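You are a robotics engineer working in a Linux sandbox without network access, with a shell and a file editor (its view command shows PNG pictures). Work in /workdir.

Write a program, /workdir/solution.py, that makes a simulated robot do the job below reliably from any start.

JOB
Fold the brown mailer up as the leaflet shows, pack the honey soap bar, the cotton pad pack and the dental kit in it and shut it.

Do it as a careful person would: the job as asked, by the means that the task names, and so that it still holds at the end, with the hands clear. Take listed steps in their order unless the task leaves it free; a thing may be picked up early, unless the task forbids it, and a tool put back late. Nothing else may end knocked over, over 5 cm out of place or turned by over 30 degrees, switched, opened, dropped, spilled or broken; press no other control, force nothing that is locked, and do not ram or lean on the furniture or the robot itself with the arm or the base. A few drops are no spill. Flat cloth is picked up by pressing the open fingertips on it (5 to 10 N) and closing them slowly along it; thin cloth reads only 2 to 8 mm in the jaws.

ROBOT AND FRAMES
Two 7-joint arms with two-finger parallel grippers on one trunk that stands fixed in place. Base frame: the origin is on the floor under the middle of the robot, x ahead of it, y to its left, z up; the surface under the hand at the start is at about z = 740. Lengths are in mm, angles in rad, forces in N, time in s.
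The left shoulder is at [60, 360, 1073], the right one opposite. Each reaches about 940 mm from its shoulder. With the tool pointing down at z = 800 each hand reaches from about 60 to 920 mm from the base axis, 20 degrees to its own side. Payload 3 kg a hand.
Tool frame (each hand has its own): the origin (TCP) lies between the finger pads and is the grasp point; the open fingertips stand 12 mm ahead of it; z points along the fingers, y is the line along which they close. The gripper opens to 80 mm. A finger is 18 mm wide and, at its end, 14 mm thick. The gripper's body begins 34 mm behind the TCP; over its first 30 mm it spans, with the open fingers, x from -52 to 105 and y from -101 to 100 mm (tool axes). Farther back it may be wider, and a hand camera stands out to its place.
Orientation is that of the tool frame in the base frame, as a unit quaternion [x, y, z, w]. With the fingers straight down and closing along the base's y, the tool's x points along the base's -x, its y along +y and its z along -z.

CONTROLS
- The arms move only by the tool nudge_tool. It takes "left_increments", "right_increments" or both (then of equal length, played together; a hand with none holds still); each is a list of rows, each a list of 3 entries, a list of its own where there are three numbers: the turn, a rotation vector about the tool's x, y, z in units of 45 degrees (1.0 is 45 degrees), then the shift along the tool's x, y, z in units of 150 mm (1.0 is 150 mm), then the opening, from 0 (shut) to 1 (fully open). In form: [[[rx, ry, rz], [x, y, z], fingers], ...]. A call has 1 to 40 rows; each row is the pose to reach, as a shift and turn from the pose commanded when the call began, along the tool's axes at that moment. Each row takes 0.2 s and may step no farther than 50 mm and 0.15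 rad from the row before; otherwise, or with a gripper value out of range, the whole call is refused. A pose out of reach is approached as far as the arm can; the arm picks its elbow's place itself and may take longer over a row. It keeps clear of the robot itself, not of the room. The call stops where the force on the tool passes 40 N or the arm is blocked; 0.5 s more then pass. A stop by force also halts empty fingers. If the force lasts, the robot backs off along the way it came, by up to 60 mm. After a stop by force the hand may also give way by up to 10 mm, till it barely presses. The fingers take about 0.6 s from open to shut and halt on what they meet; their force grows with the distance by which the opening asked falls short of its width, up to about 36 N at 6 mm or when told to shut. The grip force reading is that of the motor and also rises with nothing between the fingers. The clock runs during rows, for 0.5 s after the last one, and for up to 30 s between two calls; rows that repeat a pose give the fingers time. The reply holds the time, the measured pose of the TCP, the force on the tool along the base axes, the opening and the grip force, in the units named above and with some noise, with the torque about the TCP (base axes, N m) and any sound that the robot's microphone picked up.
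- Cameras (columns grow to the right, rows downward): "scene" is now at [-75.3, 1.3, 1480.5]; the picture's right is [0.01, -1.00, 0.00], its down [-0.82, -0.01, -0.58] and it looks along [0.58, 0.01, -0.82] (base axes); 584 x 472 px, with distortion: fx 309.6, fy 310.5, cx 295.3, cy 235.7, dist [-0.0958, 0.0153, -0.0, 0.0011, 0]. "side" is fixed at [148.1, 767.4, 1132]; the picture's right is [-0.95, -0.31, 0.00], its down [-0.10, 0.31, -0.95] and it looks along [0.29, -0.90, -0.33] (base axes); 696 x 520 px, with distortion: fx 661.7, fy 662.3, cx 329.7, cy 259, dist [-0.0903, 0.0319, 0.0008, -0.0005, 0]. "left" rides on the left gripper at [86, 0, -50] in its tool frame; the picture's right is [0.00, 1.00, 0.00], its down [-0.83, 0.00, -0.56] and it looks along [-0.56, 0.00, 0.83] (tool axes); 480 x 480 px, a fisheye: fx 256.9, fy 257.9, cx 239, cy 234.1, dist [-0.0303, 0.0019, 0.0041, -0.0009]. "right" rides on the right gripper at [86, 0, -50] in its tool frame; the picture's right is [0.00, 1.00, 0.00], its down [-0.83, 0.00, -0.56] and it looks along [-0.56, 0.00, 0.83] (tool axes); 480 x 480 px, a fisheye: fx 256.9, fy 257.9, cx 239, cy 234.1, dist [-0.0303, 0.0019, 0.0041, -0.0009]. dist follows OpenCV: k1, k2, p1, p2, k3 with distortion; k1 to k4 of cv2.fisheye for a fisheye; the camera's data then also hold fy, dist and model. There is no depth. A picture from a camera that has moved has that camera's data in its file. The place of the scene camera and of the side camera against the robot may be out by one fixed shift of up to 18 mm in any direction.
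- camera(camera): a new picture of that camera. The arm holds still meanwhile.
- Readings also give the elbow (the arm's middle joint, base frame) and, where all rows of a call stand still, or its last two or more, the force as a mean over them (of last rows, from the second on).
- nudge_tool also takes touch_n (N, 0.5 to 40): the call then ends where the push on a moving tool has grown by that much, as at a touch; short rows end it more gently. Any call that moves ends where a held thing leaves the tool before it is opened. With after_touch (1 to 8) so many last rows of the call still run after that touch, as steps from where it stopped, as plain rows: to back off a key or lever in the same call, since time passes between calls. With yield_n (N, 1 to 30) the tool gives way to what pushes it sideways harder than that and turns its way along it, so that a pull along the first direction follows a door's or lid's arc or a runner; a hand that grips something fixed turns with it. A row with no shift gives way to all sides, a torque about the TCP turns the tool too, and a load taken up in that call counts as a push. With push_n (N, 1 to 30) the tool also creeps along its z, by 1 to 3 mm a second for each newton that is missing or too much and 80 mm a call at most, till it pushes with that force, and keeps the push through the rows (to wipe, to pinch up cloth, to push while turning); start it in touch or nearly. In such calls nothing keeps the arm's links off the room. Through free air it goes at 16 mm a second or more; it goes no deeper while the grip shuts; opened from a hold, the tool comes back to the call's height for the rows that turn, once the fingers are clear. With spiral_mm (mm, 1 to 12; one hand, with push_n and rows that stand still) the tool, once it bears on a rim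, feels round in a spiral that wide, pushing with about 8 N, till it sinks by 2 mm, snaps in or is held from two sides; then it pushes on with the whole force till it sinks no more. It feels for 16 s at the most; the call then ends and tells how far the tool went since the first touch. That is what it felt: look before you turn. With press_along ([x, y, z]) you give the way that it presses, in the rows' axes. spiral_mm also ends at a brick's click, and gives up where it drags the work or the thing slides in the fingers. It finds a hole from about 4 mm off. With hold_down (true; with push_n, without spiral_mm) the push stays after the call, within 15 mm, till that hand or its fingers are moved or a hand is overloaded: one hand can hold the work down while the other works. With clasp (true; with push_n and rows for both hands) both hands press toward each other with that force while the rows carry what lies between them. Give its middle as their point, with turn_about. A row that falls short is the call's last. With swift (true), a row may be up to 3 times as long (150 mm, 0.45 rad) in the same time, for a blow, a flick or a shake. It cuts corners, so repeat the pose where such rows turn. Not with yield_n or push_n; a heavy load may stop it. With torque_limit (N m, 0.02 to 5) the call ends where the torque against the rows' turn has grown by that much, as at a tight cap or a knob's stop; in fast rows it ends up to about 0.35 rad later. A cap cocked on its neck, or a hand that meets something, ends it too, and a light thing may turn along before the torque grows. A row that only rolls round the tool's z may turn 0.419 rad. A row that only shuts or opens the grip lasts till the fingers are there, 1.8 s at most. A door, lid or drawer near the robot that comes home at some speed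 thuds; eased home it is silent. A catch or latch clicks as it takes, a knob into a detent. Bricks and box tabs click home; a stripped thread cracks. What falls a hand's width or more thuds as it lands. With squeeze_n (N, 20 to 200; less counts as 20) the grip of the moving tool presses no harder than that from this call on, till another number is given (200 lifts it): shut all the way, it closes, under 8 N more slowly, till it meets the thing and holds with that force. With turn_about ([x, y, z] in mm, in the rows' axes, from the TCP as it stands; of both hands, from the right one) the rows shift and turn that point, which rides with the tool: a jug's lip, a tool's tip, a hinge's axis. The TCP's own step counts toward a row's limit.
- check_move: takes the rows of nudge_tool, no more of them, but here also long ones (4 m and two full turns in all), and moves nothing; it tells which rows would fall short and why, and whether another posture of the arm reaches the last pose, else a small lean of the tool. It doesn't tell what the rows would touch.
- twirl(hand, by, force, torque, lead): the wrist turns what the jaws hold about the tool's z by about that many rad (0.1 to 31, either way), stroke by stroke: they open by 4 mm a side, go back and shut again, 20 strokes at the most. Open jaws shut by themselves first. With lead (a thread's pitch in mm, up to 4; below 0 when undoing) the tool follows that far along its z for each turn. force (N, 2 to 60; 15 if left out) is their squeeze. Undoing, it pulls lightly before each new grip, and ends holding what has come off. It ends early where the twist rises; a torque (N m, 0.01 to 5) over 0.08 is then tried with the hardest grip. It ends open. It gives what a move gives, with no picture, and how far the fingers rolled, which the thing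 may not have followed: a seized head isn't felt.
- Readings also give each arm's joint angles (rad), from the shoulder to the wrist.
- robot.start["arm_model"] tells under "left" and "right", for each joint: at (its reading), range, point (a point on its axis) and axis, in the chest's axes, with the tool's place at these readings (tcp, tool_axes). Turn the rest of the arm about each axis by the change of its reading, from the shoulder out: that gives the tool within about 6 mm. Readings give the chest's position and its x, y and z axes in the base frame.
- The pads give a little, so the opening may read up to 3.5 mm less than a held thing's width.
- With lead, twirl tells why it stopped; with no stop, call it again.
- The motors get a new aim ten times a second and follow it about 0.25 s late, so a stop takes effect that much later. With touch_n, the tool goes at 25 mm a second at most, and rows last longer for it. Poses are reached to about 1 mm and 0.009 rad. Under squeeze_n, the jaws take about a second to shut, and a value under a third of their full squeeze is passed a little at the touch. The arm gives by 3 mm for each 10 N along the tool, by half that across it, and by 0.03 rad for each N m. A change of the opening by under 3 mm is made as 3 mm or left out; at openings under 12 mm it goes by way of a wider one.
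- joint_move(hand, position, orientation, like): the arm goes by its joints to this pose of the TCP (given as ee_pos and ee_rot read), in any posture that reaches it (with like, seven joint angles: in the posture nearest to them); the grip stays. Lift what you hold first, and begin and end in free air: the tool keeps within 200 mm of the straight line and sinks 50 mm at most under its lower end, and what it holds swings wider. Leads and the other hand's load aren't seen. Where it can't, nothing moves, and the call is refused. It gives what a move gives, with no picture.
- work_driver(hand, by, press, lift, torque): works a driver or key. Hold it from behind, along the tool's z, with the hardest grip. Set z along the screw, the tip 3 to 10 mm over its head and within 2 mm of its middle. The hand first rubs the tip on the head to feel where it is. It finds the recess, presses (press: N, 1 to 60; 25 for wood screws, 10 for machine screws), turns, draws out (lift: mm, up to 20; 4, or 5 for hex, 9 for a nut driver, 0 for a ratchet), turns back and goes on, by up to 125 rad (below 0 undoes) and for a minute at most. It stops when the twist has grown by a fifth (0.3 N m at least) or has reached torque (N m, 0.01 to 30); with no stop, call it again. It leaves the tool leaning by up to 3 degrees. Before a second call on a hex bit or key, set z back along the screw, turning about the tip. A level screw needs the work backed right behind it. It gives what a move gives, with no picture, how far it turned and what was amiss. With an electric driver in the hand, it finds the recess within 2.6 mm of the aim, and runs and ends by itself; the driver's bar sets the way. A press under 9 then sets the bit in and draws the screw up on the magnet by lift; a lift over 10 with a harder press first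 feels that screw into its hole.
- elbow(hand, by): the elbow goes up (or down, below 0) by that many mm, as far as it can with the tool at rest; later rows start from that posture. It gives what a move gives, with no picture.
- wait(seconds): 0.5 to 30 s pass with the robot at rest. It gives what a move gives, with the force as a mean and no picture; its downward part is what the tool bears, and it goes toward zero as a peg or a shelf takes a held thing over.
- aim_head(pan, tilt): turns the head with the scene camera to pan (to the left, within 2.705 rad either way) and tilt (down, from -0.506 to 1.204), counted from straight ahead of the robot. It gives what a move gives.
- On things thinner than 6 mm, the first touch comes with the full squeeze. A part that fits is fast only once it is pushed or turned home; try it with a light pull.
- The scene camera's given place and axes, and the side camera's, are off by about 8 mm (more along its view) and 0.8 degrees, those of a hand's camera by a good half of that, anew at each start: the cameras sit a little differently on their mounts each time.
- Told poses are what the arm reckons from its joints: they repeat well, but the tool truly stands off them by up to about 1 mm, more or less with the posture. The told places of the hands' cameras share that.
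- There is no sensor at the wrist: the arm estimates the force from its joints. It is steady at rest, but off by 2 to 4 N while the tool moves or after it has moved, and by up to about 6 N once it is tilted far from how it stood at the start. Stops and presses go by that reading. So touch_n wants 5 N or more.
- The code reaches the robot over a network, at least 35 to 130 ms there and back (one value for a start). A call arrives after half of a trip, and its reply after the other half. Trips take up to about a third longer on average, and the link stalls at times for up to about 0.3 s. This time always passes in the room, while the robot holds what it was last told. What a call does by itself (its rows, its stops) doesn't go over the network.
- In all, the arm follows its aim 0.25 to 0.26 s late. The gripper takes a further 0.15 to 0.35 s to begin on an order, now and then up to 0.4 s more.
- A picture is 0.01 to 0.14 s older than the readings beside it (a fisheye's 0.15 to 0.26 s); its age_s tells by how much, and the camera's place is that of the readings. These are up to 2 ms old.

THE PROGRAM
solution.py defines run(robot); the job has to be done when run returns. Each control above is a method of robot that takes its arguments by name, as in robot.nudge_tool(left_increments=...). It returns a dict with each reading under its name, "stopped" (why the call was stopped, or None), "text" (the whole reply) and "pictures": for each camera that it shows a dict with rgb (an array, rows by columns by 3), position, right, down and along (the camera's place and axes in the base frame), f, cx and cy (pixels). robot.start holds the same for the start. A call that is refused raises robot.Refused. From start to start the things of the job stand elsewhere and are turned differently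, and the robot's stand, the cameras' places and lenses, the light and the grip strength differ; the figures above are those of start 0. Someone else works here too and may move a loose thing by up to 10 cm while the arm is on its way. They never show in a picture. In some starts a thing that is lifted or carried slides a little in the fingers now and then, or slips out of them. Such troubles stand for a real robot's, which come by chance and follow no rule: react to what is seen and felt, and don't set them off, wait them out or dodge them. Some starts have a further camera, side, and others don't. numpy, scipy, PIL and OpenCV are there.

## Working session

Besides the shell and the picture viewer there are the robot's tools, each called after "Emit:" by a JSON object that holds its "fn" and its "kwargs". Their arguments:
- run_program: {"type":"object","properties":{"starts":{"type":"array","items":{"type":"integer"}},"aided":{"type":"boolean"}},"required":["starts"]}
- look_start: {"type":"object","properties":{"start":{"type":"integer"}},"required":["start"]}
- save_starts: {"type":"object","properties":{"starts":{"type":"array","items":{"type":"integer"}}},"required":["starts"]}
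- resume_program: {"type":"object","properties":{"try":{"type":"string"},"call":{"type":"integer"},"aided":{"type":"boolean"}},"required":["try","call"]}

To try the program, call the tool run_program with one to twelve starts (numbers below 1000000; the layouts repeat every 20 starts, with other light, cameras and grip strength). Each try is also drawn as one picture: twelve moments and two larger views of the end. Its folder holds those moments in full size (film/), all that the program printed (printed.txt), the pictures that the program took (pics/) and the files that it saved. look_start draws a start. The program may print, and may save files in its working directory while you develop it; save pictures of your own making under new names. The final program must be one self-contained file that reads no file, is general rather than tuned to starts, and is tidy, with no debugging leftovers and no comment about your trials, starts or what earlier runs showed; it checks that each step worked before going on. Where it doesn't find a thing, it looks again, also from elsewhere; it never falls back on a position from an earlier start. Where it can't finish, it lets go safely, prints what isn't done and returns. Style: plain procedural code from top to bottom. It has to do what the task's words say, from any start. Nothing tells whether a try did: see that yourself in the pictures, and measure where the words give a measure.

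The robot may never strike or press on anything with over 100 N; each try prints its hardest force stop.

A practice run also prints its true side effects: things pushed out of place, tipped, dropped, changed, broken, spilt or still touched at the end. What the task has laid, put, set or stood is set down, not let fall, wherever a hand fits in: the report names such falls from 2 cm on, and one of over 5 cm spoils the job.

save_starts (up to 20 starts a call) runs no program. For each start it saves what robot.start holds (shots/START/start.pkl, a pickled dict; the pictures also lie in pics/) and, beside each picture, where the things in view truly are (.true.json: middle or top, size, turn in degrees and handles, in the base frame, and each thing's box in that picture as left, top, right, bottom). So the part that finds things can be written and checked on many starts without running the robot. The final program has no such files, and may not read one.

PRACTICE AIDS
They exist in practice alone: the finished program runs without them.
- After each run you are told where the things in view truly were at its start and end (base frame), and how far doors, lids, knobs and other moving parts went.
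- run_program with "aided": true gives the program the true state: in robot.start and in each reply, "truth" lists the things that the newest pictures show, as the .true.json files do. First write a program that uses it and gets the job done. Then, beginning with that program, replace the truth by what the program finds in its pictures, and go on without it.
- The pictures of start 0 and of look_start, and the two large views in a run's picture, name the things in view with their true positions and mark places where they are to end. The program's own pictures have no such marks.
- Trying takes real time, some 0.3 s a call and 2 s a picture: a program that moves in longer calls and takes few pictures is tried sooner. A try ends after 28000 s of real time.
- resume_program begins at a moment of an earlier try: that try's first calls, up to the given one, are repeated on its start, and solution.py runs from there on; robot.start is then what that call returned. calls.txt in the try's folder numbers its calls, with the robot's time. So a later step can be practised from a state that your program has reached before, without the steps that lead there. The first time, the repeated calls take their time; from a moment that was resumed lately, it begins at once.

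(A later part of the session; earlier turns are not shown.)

```bash
cd /workdir; wc -l dev/src/*.py
```

```text
# NOTES (dev only)
Box frame: origin base centre on table, X box right, Y to lid, truth yaw = direction of X. Card 3 thick. Table z=740.
Hinges: front/back wall Y=-+57.5 (65 high); ears X=+-95 (to 148); outer wall X=+-98.3, top 163.3, inner 170.1 (to 232, tabs 235); lid Y=122.4; wings X=+-87 (to 141); tuck Y=234 (to 292)
Leaflet: 2 front+back up, 3 ears, 4 sides up, 5 roll inner, 6 wings+tuck, 7 shut (tuck inside front wall)
Hand: body x+-20..32,y+-101,z-34..-100; black box x-52..-30,y+-16,z-50..-88; camera x75..105,y+-12,z-50..-88
Starts 7, 9, 12: blank turned far. Items: soap 66x44x18 yellow, pads 58x46x17 pink, dental 105x28x17 teal; inside zone 152x88
dev/: cam.py (project/rect), mont.py (montage), lib0.py (motion)
Facts: rows that fall short reset commanded pose to reached one (text has 'out of reach'). Force stop resets BOTH hands' commands. touch at step 2mm/row on table gave 40N stop -> go slower. Press stiffness ~2N/mm.
Right hand can't go low within ~270mm of its shoulder axis. Left stretched at ~(620,-170). Two vertical hands >=200mm apart.
Experiments: cat dev/lib0.py + main(robot) > solution.py ; dev/last.sh prints log. truth in every reply (16 things only).
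Run 007: friction lift of flat edge WORKS (closed vertical finger side face, tip z~1, preload>=2mm; lateral stiffness 2.3N/mm) but holder must press the BASE panel itself (else weakest crease bends). push_n+hold_down holds well. touch step .7mm/row, touch_n 5 OK.
Ideas: gripping a raised panel & turning about its hinge needs no holder (table reacts). Side wall roll: pinch double wall to click. Tuck flap must be >=106deg to enter. Dental kit along X needs lid bent back (test range).
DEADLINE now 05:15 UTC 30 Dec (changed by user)
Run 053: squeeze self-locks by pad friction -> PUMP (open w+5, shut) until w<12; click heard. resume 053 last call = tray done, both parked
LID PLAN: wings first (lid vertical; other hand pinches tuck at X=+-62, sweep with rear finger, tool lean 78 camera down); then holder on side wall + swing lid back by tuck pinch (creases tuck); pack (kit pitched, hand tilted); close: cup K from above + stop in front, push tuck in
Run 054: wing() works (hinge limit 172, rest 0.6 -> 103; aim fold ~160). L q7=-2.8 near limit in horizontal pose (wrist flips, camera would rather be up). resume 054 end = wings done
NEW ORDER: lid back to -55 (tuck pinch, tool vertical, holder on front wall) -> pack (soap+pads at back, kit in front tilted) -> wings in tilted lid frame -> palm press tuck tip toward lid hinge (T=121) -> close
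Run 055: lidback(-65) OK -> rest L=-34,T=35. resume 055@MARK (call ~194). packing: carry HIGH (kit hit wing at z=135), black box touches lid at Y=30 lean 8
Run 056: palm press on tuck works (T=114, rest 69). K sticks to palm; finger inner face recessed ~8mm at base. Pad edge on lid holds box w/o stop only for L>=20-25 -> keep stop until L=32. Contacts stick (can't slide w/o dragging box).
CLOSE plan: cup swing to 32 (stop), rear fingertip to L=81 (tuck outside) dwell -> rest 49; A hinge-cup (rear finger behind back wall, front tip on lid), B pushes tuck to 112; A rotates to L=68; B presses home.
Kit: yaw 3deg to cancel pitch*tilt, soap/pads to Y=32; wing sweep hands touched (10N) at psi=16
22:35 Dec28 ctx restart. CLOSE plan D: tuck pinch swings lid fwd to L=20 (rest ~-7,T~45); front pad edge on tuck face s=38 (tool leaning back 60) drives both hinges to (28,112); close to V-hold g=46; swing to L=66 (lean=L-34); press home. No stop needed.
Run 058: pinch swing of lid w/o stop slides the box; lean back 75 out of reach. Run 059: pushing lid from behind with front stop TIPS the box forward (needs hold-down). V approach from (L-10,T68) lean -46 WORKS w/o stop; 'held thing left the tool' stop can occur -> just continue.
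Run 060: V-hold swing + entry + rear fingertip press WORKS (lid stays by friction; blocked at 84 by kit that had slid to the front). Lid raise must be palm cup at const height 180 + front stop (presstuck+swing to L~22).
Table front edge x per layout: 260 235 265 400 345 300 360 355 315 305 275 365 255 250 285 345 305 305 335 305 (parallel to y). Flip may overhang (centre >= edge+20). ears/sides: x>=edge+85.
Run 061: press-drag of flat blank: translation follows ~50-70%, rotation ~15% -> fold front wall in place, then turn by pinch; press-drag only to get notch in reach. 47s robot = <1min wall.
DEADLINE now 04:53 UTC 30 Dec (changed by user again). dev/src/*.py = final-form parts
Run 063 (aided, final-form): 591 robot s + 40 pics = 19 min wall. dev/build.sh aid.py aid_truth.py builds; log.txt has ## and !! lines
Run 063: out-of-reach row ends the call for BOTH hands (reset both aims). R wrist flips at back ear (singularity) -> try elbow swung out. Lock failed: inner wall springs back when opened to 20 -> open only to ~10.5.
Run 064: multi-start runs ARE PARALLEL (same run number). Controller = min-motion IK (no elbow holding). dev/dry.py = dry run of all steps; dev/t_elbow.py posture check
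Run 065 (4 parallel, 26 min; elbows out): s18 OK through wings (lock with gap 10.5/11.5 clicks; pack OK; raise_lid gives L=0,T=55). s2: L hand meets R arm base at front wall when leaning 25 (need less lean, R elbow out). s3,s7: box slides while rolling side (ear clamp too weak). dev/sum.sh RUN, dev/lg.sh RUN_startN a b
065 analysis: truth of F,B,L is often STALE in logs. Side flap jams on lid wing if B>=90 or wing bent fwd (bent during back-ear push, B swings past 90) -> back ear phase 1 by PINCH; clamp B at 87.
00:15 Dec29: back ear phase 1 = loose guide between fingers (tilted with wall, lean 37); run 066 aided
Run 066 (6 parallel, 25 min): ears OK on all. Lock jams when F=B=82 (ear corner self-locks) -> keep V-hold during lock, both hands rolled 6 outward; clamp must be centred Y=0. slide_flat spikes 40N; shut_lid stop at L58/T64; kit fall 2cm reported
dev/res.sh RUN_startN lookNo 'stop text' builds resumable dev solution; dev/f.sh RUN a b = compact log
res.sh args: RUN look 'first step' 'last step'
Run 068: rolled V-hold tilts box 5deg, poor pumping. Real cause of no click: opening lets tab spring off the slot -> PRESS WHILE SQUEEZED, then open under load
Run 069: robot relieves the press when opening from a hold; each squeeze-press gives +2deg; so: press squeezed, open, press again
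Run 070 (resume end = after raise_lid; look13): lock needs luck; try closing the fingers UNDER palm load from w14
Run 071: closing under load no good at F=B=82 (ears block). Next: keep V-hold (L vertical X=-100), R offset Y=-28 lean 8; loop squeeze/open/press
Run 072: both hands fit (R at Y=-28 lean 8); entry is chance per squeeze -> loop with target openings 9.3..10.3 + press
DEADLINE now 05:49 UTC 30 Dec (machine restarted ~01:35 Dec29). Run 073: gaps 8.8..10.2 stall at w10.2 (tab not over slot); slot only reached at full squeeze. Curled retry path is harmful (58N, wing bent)
  122 dev/src/a_geometry.py
  190 dev/src/b_motion.py
   58 dev/src/c0_camera.py
  106 dev/src/d_plan.py
  485 dev/src/e_steps.py
   46 dev/src/f_packing.py
   67 dev/src/g_main.py
 1074 total
```

```bash
cd /workdir; cat dev/src/a_geometry.py dev/src/b_motion.py
```

```text
"""Fold the brown mailer, pack the three goods in it and shut it.

Lengths are in mm and angles in degrees. Most poses are given in the mailer's frame: the origin lies
on the table under the middle of its floor, X points to its right, Y to the lid and Z up.
"""
from functools import partial

import cv2
import numpy as np
from scipy.spatial.transform import Rotation

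X, Y, Z = np.eye(3)
HANDS = ('left', 'right')
SIDE = {'left': -1, 'right': 1}
OTHER = {'left': 'right', 'right': 'left'}
SHOULDER = {'left': np.array([60., 360.]), 'right': np.array([60., -360.])}
SHOULDER_HEIGHT = 1073.
WRIST_MIDDLE = {'left': 82., 'right': 255.}     # the camera's bearing in the middle of the wrist's range

# What is known at present: the last reading, the poses asked for, the mailer's place and folds.
S = {}


class Stopped(Exception):
    """A move ended early, or a check in the course of a step failed."""


class Unfinished(Exception):
    """A step did not succeed in the tries that it is given."""


# ---------------------------------------------------------------- geometry

HALF = 1.5                                      # half the card's thickness
WALL_Y, SIDE_X, WALL_HEIGHT = 57.5, 98.3, 65.
LID_LENGTH, TUCK_LENGTH = 111.6, 58.5
LID_HINGE = np.array([0, WALL_Y, WALL_HEIGHT + HALF])
SOAP, PADS, KIT = 'honey soap bar', 'cotton pad pack', 'dental kit'
GOODS = {SOAP: (66., 44., 18.), PADS: (58., 46., 17.), KIT: (105., 28., 17.)}
MAP_STEP = 5.
MAP_X, MAP_Y = np.arange(150, 1150, MAP_STEP), np.arange(-800, 700, MAP_STEP)


def mirrored(half):
    return half + [(-x, y) for x, y in half[::-1]]


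def blank_panels():
    """Each panel of the flat mailer: the panel that it hangs on, a point of that crease, the way away from
    the crease, and its corners."""
    panels = {'floor': (None, (0, 0), (0, 1), mirrored([(SIDE_X, -WALL_Y), (SIDE_X, WALL_Y)])),
              'front': ('floor', (0, -WALL_Y), (0, -1), mirrored([(95, -122.5), (95, -WALL_Y)])),
              'back': ('floor', (0, WALL_Y), (0, 1), mirrored([(95, WALL_Y), (95, 122.4)])),
              'lid': ('back', (0, 122.4), (0, 1), mirrored([(87, 122.4), (87, 234)])),
              'tuck': ('lid', (0, 234), (0, 1), mirrored([(81, 234), (81, 275), (75, 287), (63, 292.5)]))}
    ear = [(95, 60), (148, 60), (148, 103), (123, 120), (95, 121)]
    for hand, s in SIDE.items():
        for name, parent, corners in (
                ('front ear', 'front', [(x, -y) for x, y in ear]), ('back ear', 'back', ear),
                ('wall', 'floor', [(SIDE_X, -58), (163.3, -58), (163.3, 58), (SIDE_X, 58)]),
                ('top', hand + ' wall', [(163.3, -56), (170.1, -56), (170.1, 56), (163.3, 56)]),
                ('inner', hand + ' top', [(170.1, -54), (232, -51), (232, 51), (170.1, 54)]),
                ('wing', 'lid', [(87, 125), (106, 131), (123, 141), (135, 156), (141, 173), (141, 207), (87, 227)])):
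            panels[f'{hand} {name}'] = parent, (s * corners[0][0], 0), (s, 0), [(s * x, y) for x, y in corners]
    return panels


PANELS = blank_panels()


def turned_by(vector):
    return cv2.Rodrigues(np.radians(np.asarray(vector, float)))[0]


def rx(angle):
    return turned_by(angle * X)


def ry(angle):
    return turned_by(angle * Y)


def rz(angle):
    return turned_by(angle * Z)


def cos_sin(angle):
    return np.cos(np.radians(angle)), np.sin(np.radians(angle))


def wrap(angle, middle=0., period=360.):
    return (angle - middle + period / 2) % period - period / 2 + middle


def axes_from(z, x):
    """Tool axes with the fingers along z and the camera toward x."""
    z = np.asarray(z, float) / np.linalg.norm(z)
    x = x - z * (x @ z)
    x = x / np.linalg.norm(x)
    return np.column_stack([x, np.cross(z, x), z])


def leaning(toward, lean=0.):
    """Fingers down, the camera on the side `toward` and the hand leaning that way."""
    return turned_by(np.cross(Z, toward) * lean) @ axes_from(-Z, toward)


def outward(hand, swivel=0., lean=0., roll=0.):
    """Fingers down and the camera on the hand's own side, swivelled to the front; roll leans the hand inward."""
    s = SIDE[hand]
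    return leaning(rz(-s * swivel) @ (s * X), lean) @ rx(s * roll)


def between(keys, parts):
    """Evenly spaced values from each key to the next, without the first key."""
    keys = np.array(keys, float)
    return [a + (b - a) * k / parts for a, b in zip(keys, keys[1:]) for k in range(1, parts + 1)]


def lid_edge(lid):
    """The middle of the crease between lid and tuck flap; the lid stands upright at 0 and is shut at 90."""
    return LID_HINGE + LID_LENGTH * (rx(lid) @ Z)


# ---------------------------------------------------------------- moving the hands

TIPS = (0, 0, 12)                               # between the fingertips, in the tool's frame
FLANK = (-9, 0, 12)                             # the fingertips' edge that faces away from the camera
PALM = -34

# Joint angles with the elbow up and with the elbow out. With it out, a hand can lean toward the robot
# without passing the pose in which forearm and hand are in line and the wrist flips.
POSTURES = {'left': ((0.6, 0., 0., 2.3, 0., 0.9, -0.45), (-0.8, 0.95, 1.7, 2.2, -0.95, 1.3, 0.2)),
            'right': ((0., -0.3, 0., 2.55, 0., 0.9, -1.3), (1.25, -1.1, -1.2, 2.45, -1., 1.45, -0.6))}


def measured(hand):
    reading = S['reading']
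    return np.array(reading[hand + '_ee_pos'], float), Rotation.from_quat(reading[hand + '_ee_rot']).as_matrix()


def width(hand):
    return S['reading'][hand + '_gripper_width']


def mailer_frame(place=None):
    x, y, yaw = S['place'] if place is None else place
    return np.array([x, y, S['table']]), rz(yaw)


def at(point, axes, opening, spot=TIPS):
    """The pose that puts a spot of the tool on a point given in the mailer's frame."""
    origin, turn = mailer_frame()
    return origin + turn @ (np.asarray(point, float) - axes @ np.asarray(spot, float)), turn @ axes, opening


def shifted(hand, by, opening=None):
    """The pose last asked for, shifted along the mailer's axes."""
    position, axes, grip = S['aim'][hand]
    return position + mailer_frame()[1] @ np.asarray(by, float), axes, grip if opening is None else opening


def give(hand):
    """How far the hand is pushed off its aim, along the mailer's axes."""
    return mailer_frame()[1].T @ (measured(hand)[0] - S['aim'][hand][0])


def off_aim(hand):
    (position, axes), aim = measured(hand), S['aim'][hand]
    return max(np.linalg.norm(position - aim[0]), 150 * Rotation.from_matrix(axes.T @ aim[1]).magnitude())


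def swing_and_bearing(hand, axes):
    """Axes as a lean from the vertical and a bearing within the wrist's range, in radians."""
    pivot = np.cross(-Z, axes[:, 2])
    size = np.linalg.norm(pivot)
    swing = pivot / max(size, 1e-9) * np.arctan2(size, -axes[2, 2])
    camera = Rotation.from_rotvec(-swing).apply(axes[:, 0])
    bearing = wrap(np.degrees(np.arctan2(camera[1], camera[0])), WRIST_MIDDLE[hand])
    return np.array([swing[0], swing[1], np.radians(bearing)])


def rows_through(ways, step):
    """Short rows through the poses of one or both hands, slowing down toward the end."""
    now = {hand: S['aim'][hand] for hand in ways}
    rows = {hand: [] for hand in ways}
    count = max(len(way) for way in ways.values())
    for index in range(count):
        goal = {hand: way[min(index, len(way) - 1)] for hand, way in ways.items()}
        start = {hand: swing_and_bearing(hand, now[hand][1]) for hand in ways}
        turn = {hand: swing_and_bearing(hand, goal[hand][1]) - start[hand] for hand in ways}
        distance = max(np.linalg.norm(goal[hand][0] - now[hand][0]) for hand in ways)
        angle = max(np.linalg.norm(turn[hand][:2]) + abs(turn[hand][2]) for hand in ways)
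        parts = max(1, int(np.ceil(max(distance / step, angle / 0.14) - 1e-6)))
        shares = [k / parts for k in range(1, parts + 1)]
        if index == count - 1 and max(distance, 200 * angle) / parts > 12:
            shares = shares[:-1] + [1 - rest / parts for rest in (0.45, 0.17, 0.04, 0)]
        for hand in ways:
            position, _, opening = now[hand]
            for share in shares:
                swing = start[hand] + share * turn[hand]
                axes = Rotation.from_rotvec([*swing[:2], 0]).as_matrix() @ leaning(rz(np.degrees(swing[2])) @ X)
                rows[hand].append((position + share * (goal[hand][0] - position), axes,
                                   opening + share * (goal[hand][2] - opening)))
            now[hand] = rows[hand][-1]
    return rows


def increments(hand, rows):
    position, axes, _ = S['aim'][hand]
    return [[(Rotation.from_matrix(axes.T @ turned).as_rotvec() / (np.pi / 4)).tolist(),
             (axes.T @ (moved - position) / 150).tolist(), float(np.clip(opening / 80, 0, 1))]
            for moved, turned, opening in rows]


def note(reading):
    S['reading'] = reading
    S['clicks'] += sum(line.count('click') for line in reading['text'].split('\n') if line.startswith('heard'))
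    return reading


def move(ways, step=45., **options):
    """Take each hand named in `ways` through its poses. Returns whether an asked-for touch ended the move."""
    rows = rows_through({hand: way if isinstance(way, list) else [way] for hand, way in ways.items()}, step)
    done, total, resumed = 0, len(next(iter(rows.values()))), 0
    while done < total:
        part = {hand: rows[hand][done:done + 40] for hand in rows}
        reading = note(S['robot'].nudge_tool(
            **{hand + '_increments': increments(hand, part[hand]) for hand in part}, **options))
        S['aim'].update({hand: part[hand][-1] for hand in part})
        why = reading['stopped'] or ''
        missed = {hand: off_aim(hand) for hand in part}
        if not why and 'out of reach' in reading['text'] and max(missed.values()) > 12:
            why = 'a pose is out of reach'
        for hand in HANDS:
            if why or f'{hand} hand out of reach' in reading['text']:
                S['aim'][hand] = (*measured(hand), S['aim'][hand][2])
        if not why:
            done += 40
        elif 'touch_n' in options and 'as much as' in why:
            return True
        elif 'left the tool' in why and not S['carrying'] and resumed < 6:
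            # Card that slides between the fingertips while it is folded is reported as lost.
            hand, resumed = next(iter(part)), resumed + 1
            done += int(np.argmin([np.linalg.norm(row[0] - measured(hand)[0]) for row in part[hand]]))
        else:
            raise Stopped(why)
    return False


def set_fingers(hand, opening, rows=4, **options):
    move({hand: [shifted(hand, (0, 0, 0), opening)] * rows}, **options)


def wait(seconds):
    note(S['robot'].wait(seconds=seconds))


def touch_down(hand, reach):
    if not move({hand: shifted(hand, (0, 0, -reach))}, step=0.7, touch_n=5):
        raise Stopped('nothing is under the fingers')


def hold_down(hand, push, sideways=(0, 0)):
    """Press the card under the fingertips onto the table, without dragging it."""
    touch_down(hand, 14)
    move({hand: [shifted(hand, (0, 0, -push / 3.2))] * 3}, step=3)
    felt = mailer_frame()[1].T @ np.array(S['reading'][hand + '_wrist_force'])
    move({hand: [shifted(hand, (felt - (*sideways, push)) / (4, 4, 2.6))] * 3}, step=3)


def parked(hand):
    """Above and beside the mailer, where the hand's camera sees it and no flap reaches."""
    origin, _ = mailer_frame()
    s = SIDE[hand]
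    return origin + (-30, -s * 240, 282), leaning(rz(-s * 110) @ X), 80.


def park(*hands):
    move({hand: parked(hand) for hand in hands or HANDS})


def settle(hand, elbow_out):
    """Park the hand with its arm in a known posture, which also undoes a flipped wrist."""
    like, joints = np.array(POSTURES[hand][elbow_out]), np.array(S['reading'][hand + '_joint angles'])
    position, axes, _ = parked(hand)
    if np.abs(joints - like)[[1, 4, 5]].max() < 0.55:
        return
    try:
        note(S['robot'].joint_move(hand=hand, position=position.tolist(), like=like.tolist(),
                                   orientation=Rotation.from_matrix(axes).as_quat().tolist()))
    except S['robot'].Refused:
        return
    S['aim'][hand] = (*measured(hand), S['aim'][hand][2])


def withdraw():
    """After a stop: let go of what is held and draw both hands back and up."""
    S['carrying'] = False
    for stage in range(3):
        for hand in HANDS:
            position, axes, _ = S['aim'][hand]
            if stage == 0:
                way = [(position, axes, min(80., width(hand) + 24))] * 4
            elif stage == 1:
                way = (position - 70 * axes[:, 2], axes, S['aim'][hand][2])
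            else:
                way = (np.array([*position[:2], max(position[2], S['table'] + 270)]), axes, S['aim'][hand][2])
            try:
                move({hand: way}, step=15)
            except Stopped:
                continue
```

```bash
cd /workdir; cat dev/src/c0_camera.py dev/src/d_plan.py dev/src/f_packing.py dev/src/g_main.py
```

```text
# ---------------------------------------------------------------- pictures

def shoot(camera):
    """A picture, with its tint (log red over green, log blue over green) and its log brightness."""
    view = dict(S['robot'].camera(camera=camera)['pictures'][camera], name=camera)
    red, green, blue = np.moveaxis(np.log(cv2.GaussianBlur(view['rgb'].astype(np.float32), (0, 0), 0.7) + 4), 2, 0)
    view['tint'] = np.dstack([red - green, blue - green, green])
    view['told axes'] = np.column_stack([view['right'], view['down'], view['along']])
    view['hands'] = [(*measured(hand), width(hand)) for hand in HANDS]
    return view


def camera_pose(view):
    """The camera's place and axes, corrected for how it really sits on its mount."""
    error = S['mount'][view['name']]
    return view['position'] + view['told axes'] @ error[:3], view['told axes'] @ turned_by(error[3:])


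def project(view, points):
    position, axes = camera_pose(view)
    x, y, z = np.moveaxis((points - position) @ axes, -1, 0)
    k = view['dist']
    if view['model'] == 'fisheye':
        radius = np.hypot(x, y) + 1e-9
        angle = np.minimum(np.arctan2(radius, z), 1.5)
        scale = angle * np.polyval([k[3], k[2], k[1], k[0], 1], angle ** 2) / radius
        u, v = x * scale, y * scale
    else:
        a, b = np.clip(x / np.maximum(z, 1), -1.5, 1.5), np.clip(y / np.maximum(z, 1), -1.5, 1.5)
        square = a * a + b * b
        scale = np.polyval([k[4], k[1], k[0], 1], square)
        u = a * scale + 2 * k[2] * a * b + k[3] * (square + 2 * a * a)
        v = b * scale + k[2] * (square + 2 * b * b) + 2 * k[3] * a * b
    return np.stack([view['cx'] + view['f'] * u, view['cy'] + view['fy'] * v], -1)


def sample(image, pixels):
    """The image's values at these pixels, and NaN outside it."""
    flat = pixels.reshape(-1, 2).astype(np.float32)
    padded = np.resize(flat, (len(flat) // 1000 + 1, 1000, 2))
    values = cv2.remap(image, padded, None, cv2.INTER_LINEAR, borderValue=(np.nan,) * 4)
    return values.reshape(-1, *image.shape[2:])[:len(flat)].reshape(*pixels.shape[:-1], *image.shape[2:])


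def commonest(tints):
    """The tint that most of these share."""
    tints = tints[np.isfinite(tints[:, 0])]
    middle = np.median(tints, axis=0)
    for radius in (0.12, 0.08, 0.06, 0.06):
        weights = np.exp(-np.sum((tints - middle)[:, :2] ** 2, axis=1) / radius ** 2) + 1e-12
        middle = np.average(tints, axis=0, weights=weights)
    return middle


def map_points(height=0.):
    return np.dstack([*np.meshgrid(MAP_X, MAP_Y, indexing='ij'), np.full((len(MAP_X), len(MAP_Y)), S['table'] + height)])


# ---------------------------------------------------------------- room on the table

def filled(*parts):
    """Points that cover rectangles of the mailer's frame, each given as (half width, front, back)."""
    return np.array([(x, y) for half, front, back in parts for x in np.linspace(-half, half, int(half / 12) + 2)
                     for y in np.linspace(front, back, int((back - front) / 24) + 2)])


FLAT_OUTLINE = filled((235, -58, 58), (148, -122, 207), (81, 207, 292))
WALLED_OUTLINE = filled((235, -58, 58), (148, -80, 207), (81, 207, 292))
OPEN_OUTLINE = filled((235, -58, 58), (148, -80, 170))
BOX_OUTLINE = filled((102, -60, 60), (90, 60, 110))

# For each stage of the work: the best place, how far from the table's edge the mailer's middle has to be,
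# what has to be free round it, and where the left wrist gets farthest from its shoulder.
STAGES = {'swing': ((455, -165), 35, WALLED_OUTLINE, (-141, 201, 312)),
          'sides': ((490, -165), 95, OPEN_OUTLINE, (-141, 100, 240)),
          'packing': ((445, -130), 85, filled((215, -60, 60), (170, 60, 230)), (35, 20, 250)),
          'lid': ((445, -115), 85, BOX_OUTLINE, (34, 130, 385))}


def signed_distance(mask):
    inner, outer = (cv2.distanceTransform(np.uint8(m), cv2.DIST_L2, 5) for m in (mask, ~mask))
    return (inner - outer) * MAP_STEP


def map_table(view):
    """Find the table's top and all that stands on it but the mailer."""
    points = map_points()
    tint = sample(view['tint'], project(view, points))
    glaring = tint[..., 2] > np.log(248)
    tint = tint - commonest(tint[(abs(points[..., 0] - 650) < 250) & (abs(points[..., 1]) < 550)])
    tint = cv2.GaussianBlur(np.nan_to_num(tint, nan=1.), (0, 0), 0.8)
    bare = (abs(tint[..., 0]) < 0.09) & (abs(tint[..., 1]) < 0.12) & (abs(tint[..., 2] + 0.25) < 0.6) & ~glaring
    count, labels, stats, _ = cv2.connectedComponentsWithStats(
        cv2.morphologyEx(np.uint8(bare), cv2.MORPH_OPEN, np.ones((5, 5))))
    large = np.isin(labels, [k for k in range(1, count) if stats[k, cv2.CC_STAT_AREA] > 0.2 * stats[1:, cv2.CC_STAT_AREA].max()])
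    top = np.zeros(bare.shape, np.uint8)
    cv2.fillConvexPoly(top, cv2.convexHull(cv2.findNonZero(np.uint8(large))), 1)
    S['inside'] = signed_distance(top > 0)
    mailer = np.zeros(bare.shape, np.uint8)
    mailer[cells(spread(S['place'][None], FLAT_OUTLINE)[0])] = 1
    card = (signed_distance(mailer == 0) < 35) & (tint[..., 1] < 0.2)
    things = ~bare & ~card & (S['inside'] > 12)
    S['clear'] = signed_distance(cv2.morphologyEx(np.uint8(things), cv2.MORPH_OPEN, np.ones((3, 3))) == 0)


def spread(places, points):
    """Where points of the mailer's frame lie on the table, for each of these places."""
    (c, s), (x, y) = cos_sin(places[:, 2:]), np.asarray(points, float)[:, :2].T
    return np.dstack([places[:, :1] + c * x - s * y, places[:, 1:2] + s * x + c * y])


def cells(points):
    return tuple(np.clip(np.rint((points[..., k] - axis[0]) / MAP_STEP).astype(int), 0, len(axis) - 1)
                 for k, axis in enumerate((MAP_X, MAP_Y)))


def shortfall(kind, places, points, margin):
    """By how much the points fail to lie `margin` inside the table's edge, or clear of other things."""
    return np.maximum(margin - S[kind][cells(spread(places, points))].min(axis=1), 0)


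def place_costs(stage):
    """Places for the mailer, the last being where it is now, and how badly each suits this stage."""
    ideal, from_edge, outline, wrist = STAGES[stage]
    places = np.array([(x, y, yaw) for x in range(380, 601, 10) for y in range(-360, -59, 10)
                       for yaw in (-96, -91, -86, -81, -76)], float)
    places = np.vstack([places, [*S['place'][:2], wrap(S['place'][2], -90)]])
    reach = np.hypot(np.linalg.norm(spread(places, [wrist])[:, 0] - SHOULDER['left'], axis=1),
                     S['table'] + wrist[2] - SHOULDER_HEIGHT)
    cost = (np.linalg.norm(places[:, :2] - ideal, axis=1) / 8 + abs(places[:, 2] + 86) / 2
            + np.maximum(reach - 735, 0) + np.maximum(ideal[0] - 30 - places[:, 0], 0) / 2
            + shortfall('inside', places, [(0, 0)], from_edge)
            + shortfall('clear', places, outline, 20) * (0.2 if stage == 'packing' else 1)
            + shortfall('clear', places, BOX_OUTLINE, 20))
    return places, cost


def best_place(stage):
    places, cost = place_costs(stage)
    return places[-1 if cost[-1] < cost.min() + 3 else np.argmin(cost)]


def well_placed(stage):
    _, cost = place_costs(stage)
    return cost[-1] < cost.min() + 12


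def route(start, goal, outline):
    """Places from start to goal, by way of the detour that keeps the mailer clear of other things."""
    goal = np.array([*goal[:2], start[2] + wrap(goal[2] - start[2])])
    parts = int(np.clip(abs(goal[2] - start[2]) / 8, 4, 12))
    best = None
    for x in range(-120, 121, 30):
        for y in range(-120, 121, 30):
            for share in (0.5, 0.1, 0.9):
                halfway = np.array([*(start[:2] + goal[:2]) / 2 + (x, y), start[2] + share * (goal[2] - start[2])])
                way = np.array(between([start, halfway, goal], parts))
                cost = (np.hypot(x, y) / 30 + abs(share - 0.5) + shortfall('clear', way, outline, 12).mean() * 2
                        + shortfall('inside', way, [(0, 0)], 35).max())
                if best is None or cost < best[0]:
                    best = cost, way
    return best[1]


# ---------------------------------------------------------------- packing

def packed(name):
    origin, turn = mailer_frame()
    x, y, z = turn.T @ (S['goods'][name][:3] - origin)
    return abs(x) < 80 and abs(y) < 50 and z < 45


def pick_pose(name, opening, above=0.):
    """The kit is taken across its width near one end, the other two across their length."""
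    *centre, yaw = S['goods'][name]
    bearing, offset, lean = (yaw, 38, 17) if name == KIT else (yaw + 90, 14, 3)
    toward = rz(wrap(bearing, 45 if name == KIT else 130, 180)) @ X
    axes = leaning(toward, lean)
    return centre + offset * toward + above * Z - axes @ TIPS, axes, opening


def drop_pose(name, opening, above=0.):
    """The hand's body does not fit into the box, so it is rolled to reach deeper."""
    if name == KIT:
        return at((-38, -14, 43 + above), rz(-2.3) @ rx(8) @ outward('left'), opening)
    s = -1 if name == SOAP else 1
    return at((34 * s + 1, 18, 25 + above), outward('left', 90, 3, -10 * s), opening)


def pack(name, trial):
    size = GOODS[name][name == KIT]
    move({'left': pick_pose(name, 80, 110), 'right': shifted('right', (40, 0, 0))})
    look_at_good(name)
    move({'left': [pick_pose(name, 80, 40), pick_pose(name, min(size + 24, 80), 14)]})
    if move({'left': pick_pose(name, min(size + 24, 80))}, step=3, touch_n=8):
        raise Stopped('the fingers landed on something')
    set_fingers('left', 0, 7, squeeze_n=20)
    if abs(width('left') - size) > 6:
        raise Stopped('it is not between the fingers')
    S['carrying'] = True
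    over_box = drop_pose(name, 0, 90)
    beside_box = (over_box[0] + mailer_frame()[1] @ (-200, -30, 0), *over_box[1:])
    move({'left': [pick_pose(name, 0, 20), pick_pose(name, 0, 120), beside_box, over_box]}, step=30)
    move({'left': drop_pose(name, 0, 15)}, step=15)
    move({'left': drop_pose(name, 0)}, step=2, touch_n=6)
    S['carrying'] = False
    set_fingers('left', size + 7, 5)
    move({'left': [drop_pose(name, size + 7, 30), drop_pose(name, size + 7, 110)]}, step=15)


# ---------------------------------------------------------------- the job

def attempt(what, action, done, elbows_out=(), stage=None, tries=3):
    """Repeat an action till the pictures show that it has worked."""
    for trial in range(tries + 1):
        if done():
            return
        if trial == tries:
            raise Unfinished(what)
        if stage:
            attempt('move the mailer', partial(move_mailer, stage), partial(well_placed, stage), elbows_out)
        try:
            for hand in HANDS:
                settle(hand, hand in elbows_out)
            action(trial)
            park()
        except Stopped as why:
            print(f'{what}: {why}')
            withdraw()
            for hand in HANDS:
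                settle(hand, hand in elbows_out)
        look(what)


def fold_box():
    fold = S['fold']
    attempt('slide the mailer within reach', slide_flat, lambda: np.linalg.norm(slide_needed()) < 15, tries=4)
    attempt('fold up the front wall', fold_front_wall, lambda: fold['front'] > 55, ['right'], tries=4)
    attempt('turn the mailer', turn_mailer, lambda: abs(wrap(S['place'][2] + 90)) < 40)
    attempt('fold up the back wall', fold_back_wall, lambda: fold['back'] > 56, HANDS)
    for hand in ('right', 'left'):
        attempt(f'fold in the {hand} ears', partial(fold_ears, hand), partial(ears_folded, hand), HANDS, 'sides')
    for hand in ('right', 'left'):
        attempt(f'crease the {hand} side', partial(crease_side, hand), lambda: fold[hand + ' wall'] > 20, HANDS, 'sides')
        attempt(f'lock the {hand} side', partial(fold_side, hand), partial(side_locked, hand), HANDS, 'sides')


def pack_goods():
    attempt('bend the lid back', bend_lid_back, lambda: S['fold']['lid'] < -28, HANDS)
    for name in GOODS:
        attempt(f'pack the {name}', partial(pack, name), partial(packed, name), ['right'], tries=5)


def shut_box():
    fold = S['fold']
    for hand in ('right', 'left'):
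        attempt(f'fold the {hand} wing', partial(fold_wing, hand), lambda: fold[hand + ' wing'] > 86, (), 'lid')
    attempt('raise the lid', raise_lid, lambda: fold['lid'] > -18 and fold['tuck'] > 45, ['right'])
    attempt('put the tuck flap in', shut_lid, lambda: fold['lid'] > 70 and fold['tuck'] > 80, ['right'])
    attempt('press the lid home', press_lid, lambda: fold['lid'] > 87.5, ['right'])


def run(robot):
    S.update(robot=robot, reading=robot.start, clicks=0, carrying=False, locked=set(), table=740., goods={},
             fold=dict.fromkeys(PANELS, 0.), mount={camera: np.zeros(6) for camera in ('scene', *HANDS)})
    S['aim'] = {hand: (*measured(hand), width(hand)) for hand in HANDS}
    try:
        survey()
        fold_box()
        pack_goods()
        shut_box()
        print('The mailer is folded, packed and shut.')
    except (Stopped, Unfinished) as what:
        withdraw()
        print(f'Not done: {what}, and the steps after it.')
```

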